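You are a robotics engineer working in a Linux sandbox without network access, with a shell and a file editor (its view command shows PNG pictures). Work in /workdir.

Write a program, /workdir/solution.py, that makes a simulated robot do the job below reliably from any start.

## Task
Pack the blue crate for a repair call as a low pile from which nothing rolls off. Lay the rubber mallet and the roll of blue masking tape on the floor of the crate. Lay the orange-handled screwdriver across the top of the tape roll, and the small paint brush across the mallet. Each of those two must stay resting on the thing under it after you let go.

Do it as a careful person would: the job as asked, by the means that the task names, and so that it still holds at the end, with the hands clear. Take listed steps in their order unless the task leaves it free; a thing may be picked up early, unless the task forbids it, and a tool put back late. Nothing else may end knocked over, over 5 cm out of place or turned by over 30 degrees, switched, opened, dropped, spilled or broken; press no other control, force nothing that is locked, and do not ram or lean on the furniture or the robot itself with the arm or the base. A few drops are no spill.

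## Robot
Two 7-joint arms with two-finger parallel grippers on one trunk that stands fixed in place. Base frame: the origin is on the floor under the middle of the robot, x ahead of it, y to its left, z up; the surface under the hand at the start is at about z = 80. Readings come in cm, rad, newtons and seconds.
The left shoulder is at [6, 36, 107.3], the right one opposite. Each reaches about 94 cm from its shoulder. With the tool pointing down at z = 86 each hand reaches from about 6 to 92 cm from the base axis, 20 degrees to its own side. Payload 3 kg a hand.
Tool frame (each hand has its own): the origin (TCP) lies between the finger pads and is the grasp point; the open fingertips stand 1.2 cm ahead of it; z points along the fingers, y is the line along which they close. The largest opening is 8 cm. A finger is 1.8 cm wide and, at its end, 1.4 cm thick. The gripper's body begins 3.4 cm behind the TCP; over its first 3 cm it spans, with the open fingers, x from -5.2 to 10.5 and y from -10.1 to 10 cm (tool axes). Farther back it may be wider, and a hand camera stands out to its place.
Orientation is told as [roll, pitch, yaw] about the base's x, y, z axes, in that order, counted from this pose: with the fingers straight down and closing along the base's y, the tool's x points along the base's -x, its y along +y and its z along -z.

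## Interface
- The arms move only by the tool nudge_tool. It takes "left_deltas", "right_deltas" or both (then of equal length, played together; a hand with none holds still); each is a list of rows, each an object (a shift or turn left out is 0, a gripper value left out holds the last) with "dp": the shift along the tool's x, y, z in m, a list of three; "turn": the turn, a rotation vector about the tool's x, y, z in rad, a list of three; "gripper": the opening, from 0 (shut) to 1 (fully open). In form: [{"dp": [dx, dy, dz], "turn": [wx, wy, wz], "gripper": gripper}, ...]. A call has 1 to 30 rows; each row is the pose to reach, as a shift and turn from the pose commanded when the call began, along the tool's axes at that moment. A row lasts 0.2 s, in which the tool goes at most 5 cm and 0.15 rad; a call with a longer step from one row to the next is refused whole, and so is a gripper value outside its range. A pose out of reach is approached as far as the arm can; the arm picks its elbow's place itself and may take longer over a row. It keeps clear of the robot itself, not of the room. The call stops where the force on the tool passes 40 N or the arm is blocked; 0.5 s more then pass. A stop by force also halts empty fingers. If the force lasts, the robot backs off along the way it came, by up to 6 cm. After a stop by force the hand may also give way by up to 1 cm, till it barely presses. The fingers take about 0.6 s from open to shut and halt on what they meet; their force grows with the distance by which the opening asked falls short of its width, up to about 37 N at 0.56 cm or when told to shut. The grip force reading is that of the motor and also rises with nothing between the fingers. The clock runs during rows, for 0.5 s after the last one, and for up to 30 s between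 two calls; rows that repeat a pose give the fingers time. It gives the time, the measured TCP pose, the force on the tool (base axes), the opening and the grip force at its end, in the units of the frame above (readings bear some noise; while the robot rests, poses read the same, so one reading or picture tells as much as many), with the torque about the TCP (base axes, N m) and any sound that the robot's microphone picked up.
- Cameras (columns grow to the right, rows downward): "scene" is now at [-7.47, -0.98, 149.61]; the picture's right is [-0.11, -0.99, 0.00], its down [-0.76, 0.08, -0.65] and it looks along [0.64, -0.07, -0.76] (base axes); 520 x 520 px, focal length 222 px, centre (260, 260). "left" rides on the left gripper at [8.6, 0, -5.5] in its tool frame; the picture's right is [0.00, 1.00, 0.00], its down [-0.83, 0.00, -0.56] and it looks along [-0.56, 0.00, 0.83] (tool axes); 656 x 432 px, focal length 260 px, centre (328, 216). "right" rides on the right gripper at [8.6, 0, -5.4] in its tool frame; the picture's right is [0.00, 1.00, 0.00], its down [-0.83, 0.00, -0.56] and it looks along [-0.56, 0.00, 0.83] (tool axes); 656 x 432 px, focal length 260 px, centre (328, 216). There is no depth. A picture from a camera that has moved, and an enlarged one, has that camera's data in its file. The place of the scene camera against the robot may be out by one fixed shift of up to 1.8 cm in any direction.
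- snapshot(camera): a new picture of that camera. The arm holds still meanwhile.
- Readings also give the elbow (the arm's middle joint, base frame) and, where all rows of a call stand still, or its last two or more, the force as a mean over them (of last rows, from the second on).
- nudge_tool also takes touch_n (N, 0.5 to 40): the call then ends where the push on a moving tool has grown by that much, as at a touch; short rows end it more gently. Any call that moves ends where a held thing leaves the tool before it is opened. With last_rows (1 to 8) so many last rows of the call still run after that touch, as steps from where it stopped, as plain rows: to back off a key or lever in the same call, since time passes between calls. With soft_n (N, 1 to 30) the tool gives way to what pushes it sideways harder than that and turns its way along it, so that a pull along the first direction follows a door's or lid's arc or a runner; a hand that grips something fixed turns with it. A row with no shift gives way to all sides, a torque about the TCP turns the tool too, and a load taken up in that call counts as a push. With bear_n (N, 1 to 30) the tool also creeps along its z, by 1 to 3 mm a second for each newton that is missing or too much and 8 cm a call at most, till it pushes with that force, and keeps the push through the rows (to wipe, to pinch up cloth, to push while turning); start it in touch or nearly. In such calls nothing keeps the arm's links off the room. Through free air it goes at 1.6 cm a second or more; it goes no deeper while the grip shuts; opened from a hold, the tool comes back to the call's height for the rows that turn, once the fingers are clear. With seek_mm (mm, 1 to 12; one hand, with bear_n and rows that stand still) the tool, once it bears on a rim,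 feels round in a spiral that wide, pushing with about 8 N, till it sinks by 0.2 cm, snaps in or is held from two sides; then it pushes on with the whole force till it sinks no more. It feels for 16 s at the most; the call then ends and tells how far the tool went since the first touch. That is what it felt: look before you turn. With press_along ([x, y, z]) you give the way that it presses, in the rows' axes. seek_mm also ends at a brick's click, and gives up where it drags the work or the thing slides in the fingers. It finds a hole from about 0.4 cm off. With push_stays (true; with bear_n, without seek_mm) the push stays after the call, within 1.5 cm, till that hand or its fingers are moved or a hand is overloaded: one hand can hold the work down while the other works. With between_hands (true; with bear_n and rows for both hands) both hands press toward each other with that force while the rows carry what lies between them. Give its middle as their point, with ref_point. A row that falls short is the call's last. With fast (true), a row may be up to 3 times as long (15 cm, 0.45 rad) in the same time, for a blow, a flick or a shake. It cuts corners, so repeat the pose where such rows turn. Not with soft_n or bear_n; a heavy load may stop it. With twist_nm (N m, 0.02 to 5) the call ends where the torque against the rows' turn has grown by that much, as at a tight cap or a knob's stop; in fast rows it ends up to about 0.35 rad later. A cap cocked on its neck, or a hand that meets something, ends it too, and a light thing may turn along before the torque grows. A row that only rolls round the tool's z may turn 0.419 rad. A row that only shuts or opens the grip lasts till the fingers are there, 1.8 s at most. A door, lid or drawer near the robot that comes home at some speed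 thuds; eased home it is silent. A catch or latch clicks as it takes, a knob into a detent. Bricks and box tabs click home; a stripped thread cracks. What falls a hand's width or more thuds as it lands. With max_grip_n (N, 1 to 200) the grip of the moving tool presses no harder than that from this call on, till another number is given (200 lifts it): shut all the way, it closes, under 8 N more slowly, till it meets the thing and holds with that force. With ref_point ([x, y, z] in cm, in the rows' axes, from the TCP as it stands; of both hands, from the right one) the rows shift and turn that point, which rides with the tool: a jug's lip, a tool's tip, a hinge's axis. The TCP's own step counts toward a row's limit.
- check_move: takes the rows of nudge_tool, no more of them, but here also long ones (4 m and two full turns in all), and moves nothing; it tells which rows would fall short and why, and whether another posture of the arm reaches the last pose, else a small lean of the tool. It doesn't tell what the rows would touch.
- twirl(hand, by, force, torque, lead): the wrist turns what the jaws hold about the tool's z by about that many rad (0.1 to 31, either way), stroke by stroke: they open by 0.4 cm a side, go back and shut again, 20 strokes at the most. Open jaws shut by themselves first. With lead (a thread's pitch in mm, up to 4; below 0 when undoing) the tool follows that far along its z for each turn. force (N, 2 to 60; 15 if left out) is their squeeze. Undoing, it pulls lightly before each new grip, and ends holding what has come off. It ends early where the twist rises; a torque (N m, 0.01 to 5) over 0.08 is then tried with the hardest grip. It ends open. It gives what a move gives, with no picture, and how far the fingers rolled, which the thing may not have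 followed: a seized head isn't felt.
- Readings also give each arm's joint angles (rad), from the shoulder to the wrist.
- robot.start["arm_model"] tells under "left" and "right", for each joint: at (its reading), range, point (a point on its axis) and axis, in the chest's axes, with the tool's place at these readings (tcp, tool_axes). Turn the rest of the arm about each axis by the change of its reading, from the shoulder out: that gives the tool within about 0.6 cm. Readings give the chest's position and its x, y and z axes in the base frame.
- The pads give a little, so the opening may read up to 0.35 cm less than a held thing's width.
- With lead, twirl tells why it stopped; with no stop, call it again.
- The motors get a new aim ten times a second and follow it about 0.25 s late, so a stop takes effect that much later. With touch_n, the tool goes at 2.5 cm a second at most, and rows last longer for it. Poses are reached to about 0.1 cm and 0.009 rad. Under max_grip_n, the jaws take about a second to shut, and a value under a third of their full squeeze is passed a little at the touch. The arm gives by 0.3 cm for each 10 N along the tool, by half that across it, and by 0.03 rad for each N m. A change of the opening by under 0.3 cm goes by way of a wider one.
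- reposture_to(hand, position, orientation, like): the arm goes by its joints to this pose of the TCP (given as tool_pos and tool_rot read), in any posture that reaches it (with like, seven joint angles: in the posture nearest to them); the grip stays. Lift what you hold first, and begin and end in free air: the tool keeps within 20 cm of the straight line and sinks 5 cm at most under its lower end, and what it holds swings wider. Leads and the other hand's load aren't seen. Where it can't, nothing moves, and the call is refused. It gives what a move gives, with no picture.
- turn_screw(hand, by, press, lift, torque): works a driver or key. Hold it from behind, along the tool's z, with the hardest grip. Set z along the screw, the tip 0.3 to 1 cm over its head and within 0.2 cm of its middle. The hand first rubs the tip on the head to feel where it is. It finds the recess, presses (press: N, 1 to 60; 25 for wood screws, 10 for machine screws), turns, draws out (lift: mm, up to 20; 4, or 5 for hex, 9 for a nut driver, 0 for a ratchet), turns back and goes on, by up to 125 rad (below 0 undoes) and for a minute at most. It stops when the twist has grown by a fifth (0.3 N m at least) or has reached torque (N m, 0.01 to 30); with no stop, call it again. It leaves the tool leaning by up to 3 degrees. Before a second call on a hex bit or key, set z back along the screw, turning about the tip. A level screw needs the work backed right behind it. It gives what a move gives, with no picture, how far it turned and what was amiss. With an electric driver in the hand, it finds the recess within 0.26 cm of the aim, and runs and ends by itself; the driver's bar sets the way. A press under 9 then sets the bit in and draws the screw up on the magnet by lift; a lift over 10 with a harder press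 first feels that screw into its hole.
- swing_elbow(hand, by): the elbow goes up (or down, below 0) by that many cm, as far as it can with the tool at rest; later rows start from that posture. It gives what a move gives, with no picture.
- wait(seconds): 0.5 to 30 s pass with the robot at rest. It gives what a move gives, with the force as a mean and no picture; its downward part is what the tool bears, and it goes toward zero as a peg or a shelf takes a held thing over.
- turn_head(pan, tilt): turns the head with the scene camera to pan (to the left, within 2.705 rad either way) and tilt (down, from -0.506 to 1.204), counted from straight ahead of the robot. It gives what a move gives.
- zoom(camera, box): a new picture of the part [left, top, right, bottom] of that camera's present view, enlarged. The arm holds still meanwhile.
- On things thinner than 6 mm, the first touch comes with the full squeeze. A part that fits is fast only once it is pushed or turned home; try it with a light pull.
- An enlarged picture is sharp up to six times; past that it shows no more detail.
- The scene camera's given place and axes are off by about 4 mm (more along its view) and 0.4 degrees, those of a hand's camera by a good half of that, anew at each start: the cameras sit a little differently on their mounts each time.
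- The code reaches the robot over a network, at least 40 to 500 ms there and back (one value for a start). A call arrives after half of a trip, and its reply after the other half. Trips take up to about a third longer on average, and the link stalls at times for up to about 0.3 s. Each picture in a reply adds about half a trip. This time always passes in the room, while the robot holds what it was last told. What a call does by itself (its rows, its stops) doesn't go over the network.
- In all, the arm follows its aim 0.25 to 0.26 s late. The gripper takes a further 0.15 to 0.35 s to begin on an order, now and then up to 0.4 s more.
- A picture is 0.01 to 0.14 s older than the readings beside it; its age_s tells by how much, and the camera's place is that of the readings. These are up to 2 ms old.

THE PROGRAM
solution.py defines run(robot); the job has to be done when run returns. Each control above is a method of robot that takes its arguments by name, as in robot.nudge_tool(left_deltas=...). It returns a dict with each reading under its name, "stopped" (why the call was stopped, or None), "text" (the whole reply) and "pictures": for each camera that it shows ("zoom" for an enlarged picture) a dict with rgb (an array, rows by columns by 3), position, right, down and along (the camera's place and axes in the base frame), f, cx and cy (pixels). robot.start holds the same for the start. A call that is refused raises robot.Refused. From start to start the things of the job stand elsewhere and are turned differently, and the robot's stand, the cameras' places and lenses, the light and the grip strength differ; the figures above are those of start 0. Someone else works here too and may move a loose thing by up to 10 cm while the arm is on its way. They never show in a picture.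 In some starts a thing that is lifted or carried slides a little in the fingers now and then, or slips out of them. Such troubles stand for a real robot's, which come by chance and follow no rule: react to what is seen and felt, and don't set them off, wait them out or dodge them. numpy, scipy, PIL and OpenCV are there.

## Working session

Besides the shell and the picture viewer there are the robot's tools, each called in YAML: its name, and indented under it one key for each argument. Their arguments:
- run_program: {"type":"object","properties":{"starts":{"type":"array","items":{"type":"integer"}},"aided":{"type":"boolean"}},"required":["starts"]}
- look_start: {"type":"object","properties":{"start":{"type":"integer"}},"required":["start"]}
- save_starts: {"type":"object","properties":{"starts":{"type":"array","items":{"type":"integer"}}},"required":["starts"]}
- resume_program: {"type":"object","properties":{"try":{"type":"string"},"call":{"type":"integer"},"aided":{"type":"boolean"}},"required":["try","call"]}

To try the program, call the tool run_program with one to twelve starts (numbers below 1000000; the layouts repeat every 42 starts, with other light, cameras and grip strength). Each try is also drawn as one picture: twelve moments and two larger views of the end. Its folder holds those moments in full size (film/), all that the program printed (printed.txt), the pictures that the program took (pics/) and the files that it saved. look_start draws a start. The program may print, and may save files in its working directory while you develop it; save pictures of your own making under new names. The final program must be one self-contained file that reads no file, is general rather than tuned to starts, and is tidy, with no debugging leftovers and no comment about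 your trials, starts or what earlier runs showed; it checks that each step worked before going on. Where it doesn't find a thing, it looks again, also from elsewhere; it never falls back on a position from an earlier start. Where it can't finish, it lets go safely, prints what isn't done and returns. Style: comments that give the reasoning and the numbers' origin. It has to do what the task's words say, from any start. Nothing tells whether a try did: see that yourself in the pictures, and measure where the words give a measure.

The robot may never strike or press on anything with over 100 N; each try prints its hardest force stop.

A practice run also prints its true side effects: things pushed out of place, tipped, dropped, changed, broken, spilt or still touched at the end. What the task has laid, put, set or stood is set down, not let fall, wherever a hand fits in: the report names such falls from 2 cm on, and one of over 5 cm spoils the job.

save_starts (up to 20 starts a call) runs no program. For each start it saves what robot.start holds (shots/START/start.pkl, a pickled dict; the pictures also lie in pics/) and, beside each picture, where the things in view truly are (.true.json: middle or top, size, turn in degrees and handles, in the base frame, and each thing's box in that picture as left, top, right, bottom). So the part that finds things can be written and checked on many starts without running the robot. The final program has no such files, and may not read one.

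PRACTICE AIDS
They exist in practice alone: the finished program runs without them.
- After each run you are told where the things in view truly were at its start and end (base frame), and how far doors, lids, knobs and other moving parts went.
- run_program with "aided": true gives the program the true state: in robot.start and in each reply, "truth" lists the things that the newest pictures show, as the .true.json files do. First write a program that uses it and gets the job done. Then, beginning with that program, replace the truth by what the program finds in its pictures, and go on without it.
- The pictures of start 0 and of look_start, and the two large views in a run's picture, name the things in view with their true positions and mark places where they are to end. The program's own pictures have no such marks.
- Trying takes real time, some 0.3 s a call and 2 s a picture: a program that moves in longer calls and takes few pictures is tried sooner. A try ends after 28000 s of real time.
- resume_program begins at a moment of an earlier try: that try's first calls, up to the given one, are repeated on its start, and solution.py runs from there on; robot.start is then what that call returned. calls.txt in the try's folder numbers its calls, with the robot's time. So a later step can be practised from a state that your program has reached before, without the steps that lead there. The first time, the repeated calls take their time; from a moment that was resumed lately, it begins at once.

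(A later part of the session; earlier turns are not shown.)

```bash
cd /workdir/dev && wc -l p1_geom.py p2_vision.py p3_plan.py p4_job.py hook.py && cat build.sh && cat hook.py && cat p1_geom.py
```

```text
  219 p1_geom.py
  281 p2_vision.py
  459 p3_plan.py
  544 p4_job.py
   74 hook.py
 1577 total
cd /workdir; cat dev/p[1-9]_*.py > dev/sol.py; cat dev/sol.py $1 > solution.py


# ===== DEV HOOK (not part of the final program) =====
import time as _time, pickle as _pickle, traceback as _tb
_NAMES={'rubber mallet':'mallet','masking tape':'tape','cross screwdriver':'screwdriver','paint brush':'brush','blue crate':'crate'}
_S=dict(truth={},n=0,t=0,job=None,pics=[])
_log=open('log.txt','w')
def L(*a): print(f"[{_S['n']} {_S['t']:.0f}s]",*a,file=_log,flush=True)
def _p(P): return 'None' if P is None else f"({P[0,3]:.2f},{P[1,3]:.2f},{P[2,3]:.2f} y{np.degrees(yaw_of(P)):.1f} p{np.degrees(np.arcsin(-P[2,0])):.1f} r{np.degrees(np.arcsin(P[2,1])):.1f})"
def _err(name,P):
    t=_S['truth'].get(name)
    if t is None or P is None: return ''
    a=np.radians(t['yaw']); d=P[:2,3]-t['centre'][:2]; per=180 if name=='crate' else 360
    return f"ERR s{d[0]*np.cos(a)+d[1]*np.sin(a):.2f} l{-d[0]*np.sin(a)+d[1]*np.cos(a):.2f} y{0 if name=='tape' else (np.degrees(yaw_of(P))-t['yaw']+per/2)%per-per/2:.1f} tz{t['centre'][2]} tilt{t.get('tilt')}"
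class _Robot:
    def __init__(s,r): s._r=r; s.start=r.start; s.Refused=r.Refused
    def __getattr__(s,n):
        f=getattr(s._r,n)
        def g(**k):
            if _S['t']>800: raise KeyError('dev time cap')
            r=f(**k); _S['n']+=1; _S['t']=r.get('time_s',_S['t']); _S['last']=r
            if r.get('pictures'):
                _S['truth']={_NAMES[t['name']]:t for t in r.get('truth',[]) if t['name'] in _NAMES and 'centre' in t}
                j=_S['job']; a=j.arms[1 if k['camera']=='left' else -1]
                _S['pics'].append(dict(n=_S['n'],cam=k['camera'],tool=a.tool,opening=a.opening,truth=_S['truth'],thing=a.thing and a.thing.name,held=a.held,est={t.name:t.pose for t in j.room.things},crate=j.room.crate))
            if r.get('stopped'):
                h='left' if 'left_deltas' in k else 'right'
                L('   stop',r['stopped'][:(150 if 'as much as' not in r['stopped'] else 0)],r.get(h+'_tool_pos'),r.get(h+'_wrist_force'))
            return r
        return g
def _wrap(cls,name,before=None,after=None):
    f=getattr(cls,name)
    def g(*a,**k):
        if before: before(*a,**k)
        try: r=f(*a,**k)
        except Setback as e:
            if not getattr(e,'seen',0): L('SETBACK',e); e.seen=1
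            raise
        if after: after(r,*a,**k)
        return r
    setattr(cls,name,g)
def _acc(r,j,t,fits):
    b=max(fits,key=merit,default=None); L(' see',t.name,r,b and f'q{b.quality:.2f}/{b.share:.2f} n{len(fits)} '+_p(b.pose)+' '+_err(t.name,b.pose))
_wrap(Job,'accept',after=_acc)
_wrap(Job,'see_crate',after=lambda r,j,v:L(' crate',_p(j.room.crate),_err('crate',j.room.crate)))
_wrap(Job,'see_held',after=lambda r,j,a,v:L(' held',a.thing.name,_p(inverse(a.held@DOWN)),f'open{a.opening}',_err(a.thing.name,a.tool@inverse(a.held))))
_wrap(Job,'see_below',after=lambda r,j,v,s:s and L(' below',s.name,_p(s.pose),_err(s.name,s.pose)))
_wrap(Job,'pick',before=lambda j,a,t,p:L('PICK',t.name,a.name,f'c{p.cost:.1f} o{p.opening:.1f} tilt{np.degrees(tilt_of(p.tool)):.0f}',_p(p.tool@DOWN),'at',apply(inverse(p.gripped),[p.tool[:3,3]])[0].round(1),'stop',_p(p.stop)),after=lambda r,j,a,t,p:L(' gripped',a.opening,_p(inverse(a.held@DOWN))))
_wrap(Job,'stroke',before=lambda j,a,t,p:L('STROKE',t.name,a.name,f'c{p.cost:.1f}',_p(p.start@DOWN),_p(p.end@DOWN)),after=lambda r,j,a,t,p:L(' ended',_p(a.tool@DOWN)))
_wrap(Job,'touch_down',after=lambda r,j,a,g,*x:L(' down',_p(g),f'dz{a.tool[2,3]-(g@a.held)[2,3]:.2f}'))
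_wrap(Job,'find',before=lambda j,t:L('FIND',t.name))
_wrap(Job,'inspect',before=lambda j:L('INSPECT'))
_wrap(Job,'advance',before=lambda j,t:L('ADVANCE',t.name))
_wrap(Job,'put'); _wrap(Job,'travel')
_cross=crossing
def crossing(b,m):
    r=_cross(b,m)
    import sys
    _S['c']=_S.get('c',0)+(sys._getframe(1).f_code.co_name=='balance')
    if sys._getframe(1).f_code.co_name=='balance' and _S['c']%2==0:
        T=_S['truth']; tr=''
        if 'brush' in T and 'mallet' in T: tr=_cross(*(pose(*T[n]['centre'],np.radians(T[n]['yaw'])) for n in('brush','mallet'))).round(2)
        L(' crossing',r.round(2),'true',tr,_p(b))
    return r
_init=Job.__init__
def _i(s,r): _init(s,r); _S['job']=s
Job.__init__=_i
_run=run
def run(robot):
    t0=_time.time()
    try: (globals().get('experiment') or _run)(_Robot(robot))
    except Exception: L(_tb.format_exc()); print(_tb.format_exc()[-600:])
    L('END real',round(_time.time()-t0),'tries',{t.name:(n,_S['job'].layings[t]) for t,n in _S['job'].tries.items()})
    _pickle.dump(_S['pics'],open('pics.pkl','wb'))
"""Pack the crate: mallet and tape on its floor, screwdriver across the tape, brush across the mallet.

Lengths are in cm and angles in rad; a pose is a 4 x 4 matrix. Everything is found with the hand
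cameras by fitting the things' shapes to the colours seen. Every carry is planned against the
arm's reach and the room, felt for with the wrist, and checked in a picture afterwards.
"""
import copy
import itertools
from collections import namedtuple

import cv2
import numpy as np
from scipy import ndimage
from scipy.spatial.transform import Rotation

# ------------------------------------------------------------------------------------ geometry

TABLE_Z = 80.0
FLOOR_Z = 80.6                          # the crate's floor
RIM_Z = 95.0                            # the crate measures 40 x 30 x 15
RIM_OUTER = np.array([19.65, 14.75])    # half sizes of the rim's light top face, as pictured
RIM_INNER = np.array([18.7, 13.8])
DOWN = np.diag([-1.0, 1.0, -1.0, 1.0])  # the tool's axes at zero roll, pitch and yaw


def pose(x=0.0, y=0.0, z=0.0, yaw=0.0, pitch=0.0, roll=0.0):
    """One pose, or a stack of them if the arguments are arrays. Pitch lowers the +x end."""
    x, y, z, yaw, pitch, roll = np.broadcast_arrays(x, y, z, yaw, pitch, roll)
    out = np.tile(np.eye(4), (x.size, 1, 1))
    out[:, :3, :3] = Rotation.from_euler('xyz', np.c_[roll.ravel(), pitch.ravel(), yaw.ravel()]).as_matrix()
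    out[:, :3, 3] = np.c_[x.ravel(), y.ravel(), z.ravel()]
    return out.reshape(x.shape + (4, 4))


def combos(*values):
    """All combinations of the values, as one array for each argument."""
    return [v.ravel() for v in np.meshgrid(*values, indexing='ij')]


def inverse(frame):
    return np.linalg.inv(frame)


def apply(frame, points):
    """Points (M, 3) given in the frame, or in each of a stack of frames, in the outer frame."""
    return np.asarray(points, float) @ np.swapaxes(frame[..., :3, :3], -1, -2) + frame[..., None, :3, 3]


def shifted(frame, shift):
    out = frame.copy()
    out[..., :3, 3] += shift
    return out


def raised(frame, height):
    return shifted(frame, (0, 0, height))


def unit(v):
    return v / np.maximum(np.linalg.norm(v, axis=-1, keepdims=True), 1e-9)


def wrap(angle):
    return (angle + np.pi) % (2 * np.pi) - np.pi


def yaw_of(frame):
    return np.arctan2(frame[..., 1, 0], frame[..., 0, 0])


def pitch_of(frame):
    return -np.arcsin(np.clip(frame[..., 2, 0], -1, 1))


def tilt_of(frame):
    return np.arccos(np.clip(np.abs(frame[..., 2, 2]), 0, 1))


def gap(a, b):
    """Level distance between two poses."""
    return np.linalg.norm(a[..., :2, 3] - b[..., :2, 3], axis=-1)


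def angle_between(a, b):
    return np.arccos(np.clip((np.sum(a[..., :3, :3] * b[..., :3, :3], axis=(-1, -2)) - 1) / 2, -1, 1))


def blend(a, b, shares):
    """Poses on the straight way from a to b."""
    out = np.tile(a, (len(shares), 1, 1))
    turn = Rotation.from_matrix(a[:3, :3].T @ b[:3, :3]).as_rotvec()
    out[:, :3, :3] = a[:3, :3] @ Rotation.from_rotvec(np.outer(shares, turn)).as_matrix()
    return shifted(out, np.outer(shares, b[:3, 3] - a[:3, 3]))


def corners(xs, ys, zs):
    return np.array(list(itertools.product(xs, ys, zs)), float)


# -------------------------------------------------------------------------------------- things

# BACK is the blue of table and crate, SOLID any other colour, SHINY whatever bare metal may mirror.
BACK, DARK, PALE, YELLOW, ORANGE, SOLID, SHINY, ANY = range(8)


def rod(*stations, half_thickness=None):
    """Corner points of a convex piece along x from (x, half width) pairs; round unless flattened."""
    angles = np.arange(16) * np.pi / 8
    return np.array([(x, w * np.cos(a), (half_thickness or w) * np.sin(a)) for x, w in stations for a in angles])


def disc(radius, z):
    angles = np.arange(36) * np.pi / 18
    return np.c_[radius * np.cos(angles), radius * np.sin(angles), np.full(36, z)]


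class Thing:
    """A thing of the job: its shape and colours, measured in enlarged pictures, and where it is.

    Its frame sits on its long axis at half its length, with x toward the head, tip or bristles.
    """
    name = ''
    pieces = ()        # (colour, corner points) of convex pieces
    key = 0.0          # x of a boldly coloured spot on the axis, from which a search starts
    height = 0.0       # of the frame over a flat surface that the thing lies on
    pitch = 0.0        # with which it lies there
    balance = 0.0      # x of its centre of mass
    bars = ()          # its plan as round-ended bars: (one end, other end, radius, top)
    bulky = 0          # so many of the first bars are in the way even of the hand that holds it
    holds = ()         # (x, y, z, yaw of the hand, width, cost); no cost: fit for dragging only
    rolls = (0.0,)     # sideways leans of the hand with which it can be held
    same = pose()[None]  # turns that leave it as it is
    slide = 1.5        # how far it is taken to slide in the fingers, if a picture says so
    spots = ()         # (x, y, top) where a fingertip may stroke it
    stroke_n = 4.0     # press with which the pads' friction drags it
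    touch_n = 3.0      # push that tells that it is down

    def __init__(self):
        self.pose = None
        self.support = None  # the thing that it is to rest on
        centres = [np.linspace(a, b, int(np.hypot(*np.subtract(a, b)) / 1.5) + 2) for a, b, _, _ in self.bars]
        self.balls = np.pad(np.concatenate(centres), ((0, 0), (0, 1)))
        self.radii = np.concatenate([np.full(len(c), bar[2]) for c, bar in zip(centres, self.bars)])

    def lying(self, x, y, yaw, surface=TABLE_Z):
        return pose(x, y, surface + self.height, yaw, self.pitch)

    def heading(self, where):
        return yaw_of(where)

    def moved_from(self, before):
        """The level shift and turn that lead from an earlier pose to the present one."""
        return (pose(*self.pose[:2, 3], 0, self.heading(self.pose))
                @ inverse(pose(*before[:2, 3], 0, self.heading(before))))


class Mallet(Thing):
    name = 'mallet'
    pieces = ((DARK, rod((-5.05, 2.5), (-4.6, 2.8), (0, 2.9), (4.6, 2.8), (5.05, 2.5))[:, [1, 0, 2]] + [13.1, 0, 0]),
              *((colour, rod(*stations) * [1, 1, 0.8]) for colour, *stations in (  # the handle is oval
                  (YELLOW, (-2.8, 1.2), (10.25, 1.2)),
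                  (YELLOW, (-6.4, 1.35), (-4.0, 1.42), (-2.8, 1.2)),
                  (DARK, (-15.0, 1.6), (-6.4, 1.4)),
                  (ANY, (-15.95, 1.2), (-15.0, 1.6)))))
    key, height, pitch, balance = 3.0, 2.1, -0.06, 8.6
    bars = (((11.7, -3.8), (11.7, 3.8), 1.5, 2.6), ((14.5, -3.8), (14.5, 3.8), 1.5, 2.6),
            ((-14.5, 0), (-4, 0), 1.5, 1.3), ((-2.5, 0), (10, 0), 1.4, 1.0))
    bulky = 2
    # It is held by the shaft next to the head, near its centre of mass, best with the camera
    # over the handle. Beside a wall it can still be dragged by the head.
    holds = ((7.5, 0, 0.3, 0, 2.4, 0.0), (6.2, 0, 0.3, 0, 2.4, 0.7), (7.5, 0, 0.3, np.pi, 2.4, 1.5), (6.2, 0, 0.3, np.pi, 2.4, 2.0),
             *((13.1, y, 0.5, yaw, 5.7, None) for y in (-3.2, 3.2) for yaw in (-np.pi / 2, np.pi / 2)))
    rolls = (-0.24, -0.12, 0.0, 0.12, 0.24)
    slide = 0.1  # the fingers hide its head, so a picture cannot tell
    spots, stroke_n = ((7.5, 0, 1.2),), 10.0


class Tape(Thing):
    name = 'tape'
    # The tape is as blue as the table, so only the top of its card core is looked for.
    pieces = ((ANY, disc(3.8, 1.3)), (SOLID, disc(4.15, 1.25)))
    key, height = 3.97, 1.25
    bars = (((0, 0), (0, 0), 5.6, 1.25),)
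    holds = ((0, 4.7, 0.3, 0, 1.8, 0.0), (0, 4.7, 0.3, np.pi, 1.8, 0.0))  # too wide to span: pinched by its wall
    same = pose(yaw=np.arange(24) * np.pi / 12)
    spots = tuple((x, y, 1.25) for x, y, _ in disc(4.7, 0)[::3])

    def heading(self, where):
        return 0.0


class Screwdriver(Thing):
    name = 'screwdriver'
    pieces = ((ORANGE, rod((-10.2, 0.6), (-9.7, 1.3), (-8.6, 1.65))),
              (DARK, rod((-8.6, 1.65), (-6.0, 1.7), (-2.4, 1.25))),
              (ORANGE, rod((-2.4, 1.25), (-0.6, 1.3), (0.0, 0.9))),
              (SOLID, rod((0.0, 0.3), (9.5, 0.3), (10.2, 0.1))))
    key, height, pitch, balance = -5.5, 1.3, 0.04, -2.2
    bars = (((-8.6, 0), (-1.5, 0), 1.7, 1.7), ((0, 0), (10, 0), 0.3, 0.3))
    holds = tuple((x, 0, z, yaw, width, cost) for yaw in (0, np.pi) for x, z, width, cost in (
        (-5.0, 0.4, 3.2, 0.0), (-7.0, 0.4, 3.3, 1.5), (-1.3, 0.3, 2.6, 1.5),
        *((x, 0.3, 0.55, cost) for x in (1.8, 4.5, 7.5) for cost in (None, 3.0 + x / 2))))
    same = pose(roll=np.linspace(-0.16, 0.16, 5))
    spots = ((-4.5, 0, 1.55), (-7.0, 0, 1.6))


class Brush(Thing):
    name = 'brush'
    pieces = ((PALE, rod((-7.7, 0.25), (-7.2, 0.78), (-5.8, 1.04), (-2.2, 0.72), half_thickness=0.45)),
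              (PALE, rod((-2.2, 0.68), (-0.1, 1.42), (1.25, 1.68), half_thickness=0.45)),
              (SHINY, rod((1.25, 1.72), (3.9, 1.72), half_thickness=0.55)),
              (DARK, rod((3.9, 1.7), (7.6, 1.8), half_thickness=0.5)))
    key, height, balance = 5.7, 0.6, 0.48  # on the mallet it stays level within 0.3 cm of this
    bars = (((-6.7, 0), (0, 0), 1.0, 0.6), ((1.0, 0), (6.3, 0), 1.85, 0.6))
    holds = tuple((x, 0, 0.85, yaw, width, cost) for yaw in (0, np.pi)
                  for x, width, cost in ((2.5, 3.5, 0.0), (-5.2, 2.0, 3.0)))
    spots, touch_n = ((0.5, 0, 0.5), (2.5, 0, 0.6)), 1.5
```

```bash
cd /workdir/dev && cat p2_vision.py
```

```text
# -------------------------------------------------------------------------------------- vision

def soft(value, width):
    return 0.5 + 0.5 * np.tanh(value / width)


class View:
    """A hand camera's picture as soft colour classes, with the hand itself masked out."""

    def __init__(self, picture, tool, opening):
        self.eye = np.array(picture['position'], float)
        self.axes = np.array([picture['right'], picture['down'], picture['along']], float)
        self.f = picture['f']
        self.centre = np.array([picture['cx'], picture['cy']]) - 0.5  # array indices are pixel middles
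        rgb = cv2.GaussianBlur(np.asarray(picture['rgb'], np.float32), (0, 0), 0.6)
        r, g, b = cv2.split(rgb)
        self.shade = np.log(g + 10)
        # Warmth reads about -0.3 on blue (and on the green floor, by the second term), 0 on black,
        # 0.15 on wood and 0.3 on yellow and orange, whatever the brightness; limits lie halfway.
        green = np.maximum(0, g - np.maximum(r, b)) / (g + 10)
        warmth = (r - b) / (r + b + 20) - green
        solid = soft(warmth + 0.12, 0.07)
        self.blue = (1 - solid) * (green < 0.05) * soft(b - 75, 15)  # lit blue: table, crate and tape
        light = np.maximum(soft(g - 135, 30), soft(warmth - 0.13, 0.05))
        vivid = soft(warmth - 0.18, 0.06)
        red = soft((r - g) / (r + g + 20) - 0.11, 0.04)
        self.classes = np.stack([1 - solid, solid * (1 - light), solid * light,
                                 vivid * (1 - red), vivid * red, solid, soft(0.09 - warmth, 0.06), 0.5 + 0 * solid])
        a = opening / 2
        finger = np.r_[corners((-1.05, 1.05), (a - 0.15, a + 1.6), (1.35, -0.8)),
                       corners((-1.4, 1.4), (a + 0.1, a + 3.1), (-3.6,))]
        mask = np.ones(r.shape, np.uint8)
        for piece in (finger, finger * [1, -1, 1], corners((-5.2, 2.3), (-10.1, 10.1), (-3.4,))):
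            hull = cv2.convexHull(self.project(apply(tool, piece)).astype(np.int32))
            cv2.fillConvexPoly(mask, hull, 0)
        mask[[0, 1, -2, -1], :] = mask[:, [0, 1, -2, -1]] = 0  # what falls outside is clipped to the border
        self.open = mask.astype(np.float32)

    def project(self, points):
        q = (points - self.eye) @ self.axes.T
        return self.centre + self.f * q[..., :2] / np.maximum(q[..., 2:], 1e-3)

    def pixels(self, points):
        """Row and column for each point, kept inside the picture."""
        at = self.project(points)
        return np.clip(at[..., 1], 0, self.open.shape[0] - 1), np.clip(at[..., 0], 0, self.open.shape[1] - 1)

    def sample(self, image, points):
        """The image, and whether the room is in view there, at a grid of points."""
        row, col = (v.astype(np.float32) for v in self.pixels(points))
        return cv2.remap(image, col, row, cv2.INTER_LINEAR), cv2.remap(self.open, col, row, cv2.INTER_LINEAR) > 0.99


class Outline:
    """The borders between a thing's colours as seen from `eye`, all in the thing's frame."""

    def __init__(self, thing, eye, spacing=0.35):
        self.eye = eye
        self.cones = []  # nearest piece last, so that it covers the others
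        points, normals, inside = [], [], []
        for colour, piece in sorted(thing.pieces, key=lambda p: -np.linalg.norm(p[1].mean(0) - eye)):
            ahead = unit(piece.mean(0) - eye)
            side = unit(np.cross(ahead, [0.6, 0.8, 0.05]))
            rays = piece - eye
            flat = rays @ np.array([side, np.cross(ahead, side)]).T / np.maximum(rays @ ahead, 0.1)[:, None]
            start = piece[cv2.convexHull(flat.astype(np.float32), returnPoints=False)[:, 0]]
            end = np.roll(start, -1, axis=0)
            planes = unit(np.cross(start - eye, end - eye))
            planes *= -np.sign(planes @ ahead)[:, None]
            self.cones.append((colour, planes))
            walked = np.r_[0, np.cumsum(np.linalg.norm(end - start, axis=1))]
            along = np.arange(spacing / 2, walked[-1], spacing)
            edge = np.searchsorted(walked, along) - 1
            points.append(start[edge] + unit(end - start)[edge] * (along - walked[edge])[:, None])
            normals.append(planes[edge])
            inside.append(np.full(len(edge), colour))
        points, normals, inside = map(np.concatenate, (points, normals, inside))
        outside = self.colour_at(points + 0.15 * normals)
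        keep = (self.colour_at(points - 0.15 * normals) == inside) & (outside != inside)
        keep &= (inside != ANY) & (outside != ANY) & (inside != SHINY) & ((inside != SOLID) | (outside == BACK))
        self.points, self.normals, self.inside, self.outside = points[keep], normals[keep], inside[keep], outside[keep]

    def colour_at(self, points):
        colour = np.full(len(points), BACK)
        for piece_colour, planes in self.cones:
            colour[((points - self.eye) @ planes.T).max(1) < 0] = piece_colour
        return colour

    def probes(self, stride):
        """Points on both sides of the borders, the colour due at each, and weights that sum to 1."""
        points = np.concatenate([(self.points + d * self.normals)[k % stride::stride]
                                 for k, d in enumerate((-0.7, -0.17, 0.35, 0.8))])
        colour = self.colour_at(points)
        points, colour = points[colour != ANY], colour[colour != ANY]
        weight = 1 / np.sqrt(np.bincount(colour)[colour])  # small coloured parts tell the most
        back = (colour == BACK) | (colour == SHINY)
        weight[back] *= weight[~back].sum() / weight[back].sum()  # so that bare table scores nothing
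        return points, colour, weight / weight.sum()


def agreement(view, poses, probes):
    """For each pose: how well the colours fit (-1 to 1; unseen probes add 0) and the share in view."""
    points, colour, weight = probes
    scores, shares = [], []
    for chunk in np.array_split(poses, len(poses) // 1500 + 1):
        row, col = (np.rint(v).astype(np.intp) for v in view.pixels(apply(chunk, points)))
        seen = view.open[row, col]
        scores.append((seen * (2 * view.classes[colour, row, col] - 1)) @ weight)
        shares.append(seen @ weight)
    return np.concatenate(scores), np.concatenate(shares)


def outline_in(view, thing, where):
    return Outline(thing, apply(inverse(where), [view.eye])[0])


Fit = namedtuple('Fit', 'pose quality share')  # how well the part in view fits (up to 1); the share in view


def fit_of(views, thing, where):
    """Two views disagree by the camera's own error, so then each may shift the thing by 0.25 cm."""
    play = corners((0, -0.25, 0.25), (0, -0.25, 0.25), (0,))[:1 if len(views) == 1 else 9]
    poses = shifted(np.tile(where, (len(play), 1, 1)), play)
    score = share = 0.0
    for view in views:
        scores, shares = agreement(view, poses, outline_in(view, thing, where).probes(1))
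        score, share = score + scores.max(), share + shares[scores.argmax()]
    return Fit(where, score / max(share, 1e-3), share / len(views))


def without(view, things):
    """The view with those of the things masked out that it does show where they are thought to be."""
    cover = np.zeros(view.open.shape, np.uint8)
    for thing in things:
        if fit_of([view], thing, thing.pose).quality > 0.25:
            for _, piece in thing.pieces:
                points = apply(thing.pose, piece)
                hull = cv2.convexHull(view.project(points).astype(np.int32))
                margin = 0.6 * view.f / np.linalg.norm(points.mean(0) - view.eye)  # for the pose's error
                cv2.polylines(cv2.fillConvexPoly(cover, hull, 1), [hull], True, 1, int(2 * margin) + 1)
    masked = copy.copy(view)
    masked.open = view.open * (1 - cv2.dilate(cover * (view.classes[SOLID] > 0.4), np.ones((3, 3))))
    return masked


def border_misses(view, thing, where, reach):
    """Points and normals of the outline, how far the nearest colour border is from each, and weights."""
    outline = outline_in(view, thing, where)
    offsets = np.arange(-reach - 0.3, reach + 0.31, 0.05)
    row, col = view.pixels(apply(where, outline.points[:, None] + offsets[:, None] * outline.normals[:, None]))
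    inner, outer = (ndimage.map_coordinates(view.classes, [colour[:, None] + 0 * row, row, col], order=1)
                    for colour in (outline.inside, outline.outside))
    seen = ndimage.minimum_filter1d(view.open[row.astype(np.intp), col.astype(np.intp)], 9, axis=1)
    step = -seen * ndimage.gaussian_filter1d(inner - outer, 2.0, order=1, axis=1)
    peak = np.argmax(step * np.exp(-0.5 * (offsets / reach) ** 2), axis=1)
    near = np.maximum(step, 0) * (np.abs(offsets - offsets[peak, None]) < 0.26)
    miss = near ** 2 @ offsets / ((near ** 2).sum(1) + 1e-9)
    # A clean border sums to 2. Neighbouring points share their errors, so each counts as good to 0.25 cm.
    weight = seen[:, len(offsets) // 2] * (near.sum(1) / 2 / 0.25) ** 2
    return outline.points, outline.normals, miss, weight


def refine(views, thing, where, prior, spread, pivot=(0.0, 0.0, 0.0)):
    """Slide the outline onto the colour borders near it (least squares, stray borders weighted down).

    `spread` tells how far the pose may be from `prior`: along, then about, the thing's x, y and z
    at its point `pivot`.
    """
    stiffness, centre = np.diag(np.asarray(spread, float) ** -2), pose(*pivot)
    for reach in (1.2, 0.8, 0.5, 0.5, 0.3, 0.3):
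        borders = [border_misses(view, thing, where, reach) for view in views]
        points, normals, miss, trust = map(np.concatenate, zip(*borders))
        slope = np.c_[normals, np.cross(points - pivot, normals)]
        off = inverse(prior @ centre) @ where @ centre
        off = np.r_[off[:3, 3], Rotation.from_matrix(off[:3, :3]).as_rotvec()]
        move = np.zeros(6)
        for scale in (reach / 2, reach / 3, reach / 4):
            weighted = slope.T * trust / (1 + ((miss - slope @ move) / scale) ** 2)
            move = np.linalg.solve(weighted @ slope + stiffness, weighted @ miss - stiffness @ off)
        where = where @ centre @ pose(*move[:3], *move[:2:-1]) @ inverse(centre)
    return fit_of(views, thing, where)


def merit(fit):
    return fit.quality * np.sqrt(fit.share)


def likeliest(views, thing, poses, count, about=None):
    """The few poses, not alike, that fit the colours best. The outline is that of the pose `about`
    which they lie around, or else that from above."""
    score = 0
    for view in views:
        outline = Outline(thing, np.array([0, 0, 60.0])) if about is None else outline_in(view, thing, about)
        score = score + agreement(view, poses, outline.probes(4))[0]
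    best = []
    for _ in range(count):
        best.append(poses[np.argmax(score)])
        score[(gap(poses, best[-1]) < 1.5) & (angle_between(poses, best[-1]) < 0.25)] = -np.inf
    return best


def lying_at(view, thing, spots):
    """All ways in which the thing could lie flat with its key spot over one of the spots that is not blue."""
    solid, seen = view.sample(view.classes[SOLID], spots[None] + [0, 0, thing.height + 1.0])
    spots = spots[seen[0] & (solid[0] > 0.3)]
    index, yaw = combos(np.arange(len(spots)), np.arange(60) * np.pi / 30)
    x, y, z = spots[index].T
    return thing.lying(x - thing.key * np.cos(yaw), y - thing.key * np.sin(yaw), yaw, z) if len(x) else ()


def rim_scores(view, centre, yaw, span, cell):
    """How well the rim's eight edges fit changes of shade, for crate centres on a square grid."""
    margin = int(round(span / cell))
    half = np.rint((RIM_OUTER + 1.0) / cell).astype(int) + margin
    u, v = np.meshgrid(*(np.arange(-h, h + 1) * cell for h in half), indexing='ij')
    points = apply(pose(*centre, RIM_Z, yaw), np.stack([u, v, 0 * u], -1))
    values, seen = view.sample(np.dstack([view.shade, view.blue]), points)
    lag = max(1, int(round(0.2 / cell)))
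    total = 0
    for axis in (0, 1):
        shade, blue, known = (np.swapaxes(m, 0, axis) for m in (values[..., 0], values[..., 1], seen))
        rise = (np.roll(shade, -lag, 0) - np.roll(shade, lag, 0)) * np.roll(known, -lag, 0) * np.roll(known, lag, 0)
        # Averaging along the wall keeps long straight edges and wipes out slots and clutter.
        rise = np.tanh(ndimage.uniform_filter1d(rise, int(3 / cell), axis=1) / 0.25)
        length = int(2 * RIM_INNER[1 - axis] / cell) | 1
        window = slice(half[1 - axis] - margin, half[1 - axis] + margin + 1)
        signed, plain, foreign = (ndimage.uniform_filter1d(m, length, axis=1)[:, window]
                                  for m in (rise, np.abs(rise), known * (1 - blue)))
        rows = half[axis] + np.arange(-margin, margin + 1)
        score = 0
        for side in (-1, 1):
            outer, inner = side * RIM_OUTER[axis] / cell, side * RIM_INNER[axis] / cell
            # The rim is blue and faces the light, so it is mostly brighter than what lies beside it.
            for line, offset in ((0.3 * plain - 0.7 * side * signed, outer), (0.3 * plain + 0.7 * side * signed, inner),
                                 (-1.5 * foreign, (outer + inner) / 2)):
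                score = score + ndimage.shift(line, (-offset, 0), order=1)[rows]
        total = total + np.swapaxes(score, 0, axis)
    return total / 8


def fit_crate(views, about, turns, span, cell, loyalty=0.0):
    """The crate's best pose within `span` and these turns of the pose `about`, and its score.

    `loyalty` is the score that a move of 1 cm must gain; it holds what the views leave open.
    """
    best = (about, -np.inf)
    for turn in turns:
        score = sum(rim_scores(view, about[:2, 3], yaw_of(about) + turn, span, cell) for view in views)
        u, v = np.meshgrid(*[(np.arange(len(score)) - len(score) // 2) * cell] * 2, indexing='ij')
        score = score - loyalty * (u ** 2 + v ** 2 + (15 * turn) ** 2)
        if score.max() > best[1]:
            best = (about @ pose(yaw=turn) @ pose(u.flat[score.argmax()], v.flat[score.argmax()]), score.max())
    return best


def measure_table(left, right):
    """The table's near, right and left edge and the pile's front and right end, from two high views."""
    xs, ys = np.arange(35, 125, 0.5), np.arange(-80, 70, 0.5)
    points = np.stack([*np.meshgrid(xs, ys, indexing='ij'), np.full((len(xs), len(ys)), TABLE_Z)], -1)

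    def profile(view, image, x_range, y_range, axis):
        """The mean of the image along a strip of the table, for each x (axis 0) or y (axis 1)."""
        value, seen = view.sample(image, points)
        seen &= ((points[..., :2] >= [x_range[0], y_range[0]]) & (points[..., :2] <= [x_range[1], y_range[1]])).all(-1)
        return (value * seen).sum(1 - axis) / np.maximum(seen.sum(1 - axis), 1)

    def onset(values, places, depth):
        """Where the values step up and stay up for `depth` cm."""
        n = int(2 * depth)
        sums = np.r_[0, np.cumsum(np.r_[np.zeros(n), values, np.zeros(n)])]
        return places[np.argmax((sums[2 * n:] - 2 * sums[n:-n] + sums[:-2 * n])[:len(values)])]

    y_left = onset(profile(left, left.blue, (58, 90), (0, 70), 1)[::-1], ys[::-1], 8)
    y_right = onset(profile(right, right.blue, (58, 90), (-80, -20), 1), ys, 8)
    near = onset(profile(left, left.blue, (35, 80), (y_left - 14, y_left - 2), 0)
                 + profile(right, right.blue, (35, 80), (y_right + 2, y_right + 14), 0), xs, 8)
    front = onset(profile(left, 1 - left.blue, (85, 125), (y_left - 35, y_left - 8), 0), xs, 12)
    end = onset(profile(right, 1 - right.blue, (front + 1, front + 9), (y_right + 2, y_right + 45), 1), ys, 8)
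    return near, y_right, y_left, front - 1.0, end - 1.0  # the pile's round parts bulge by about 1 cm
```

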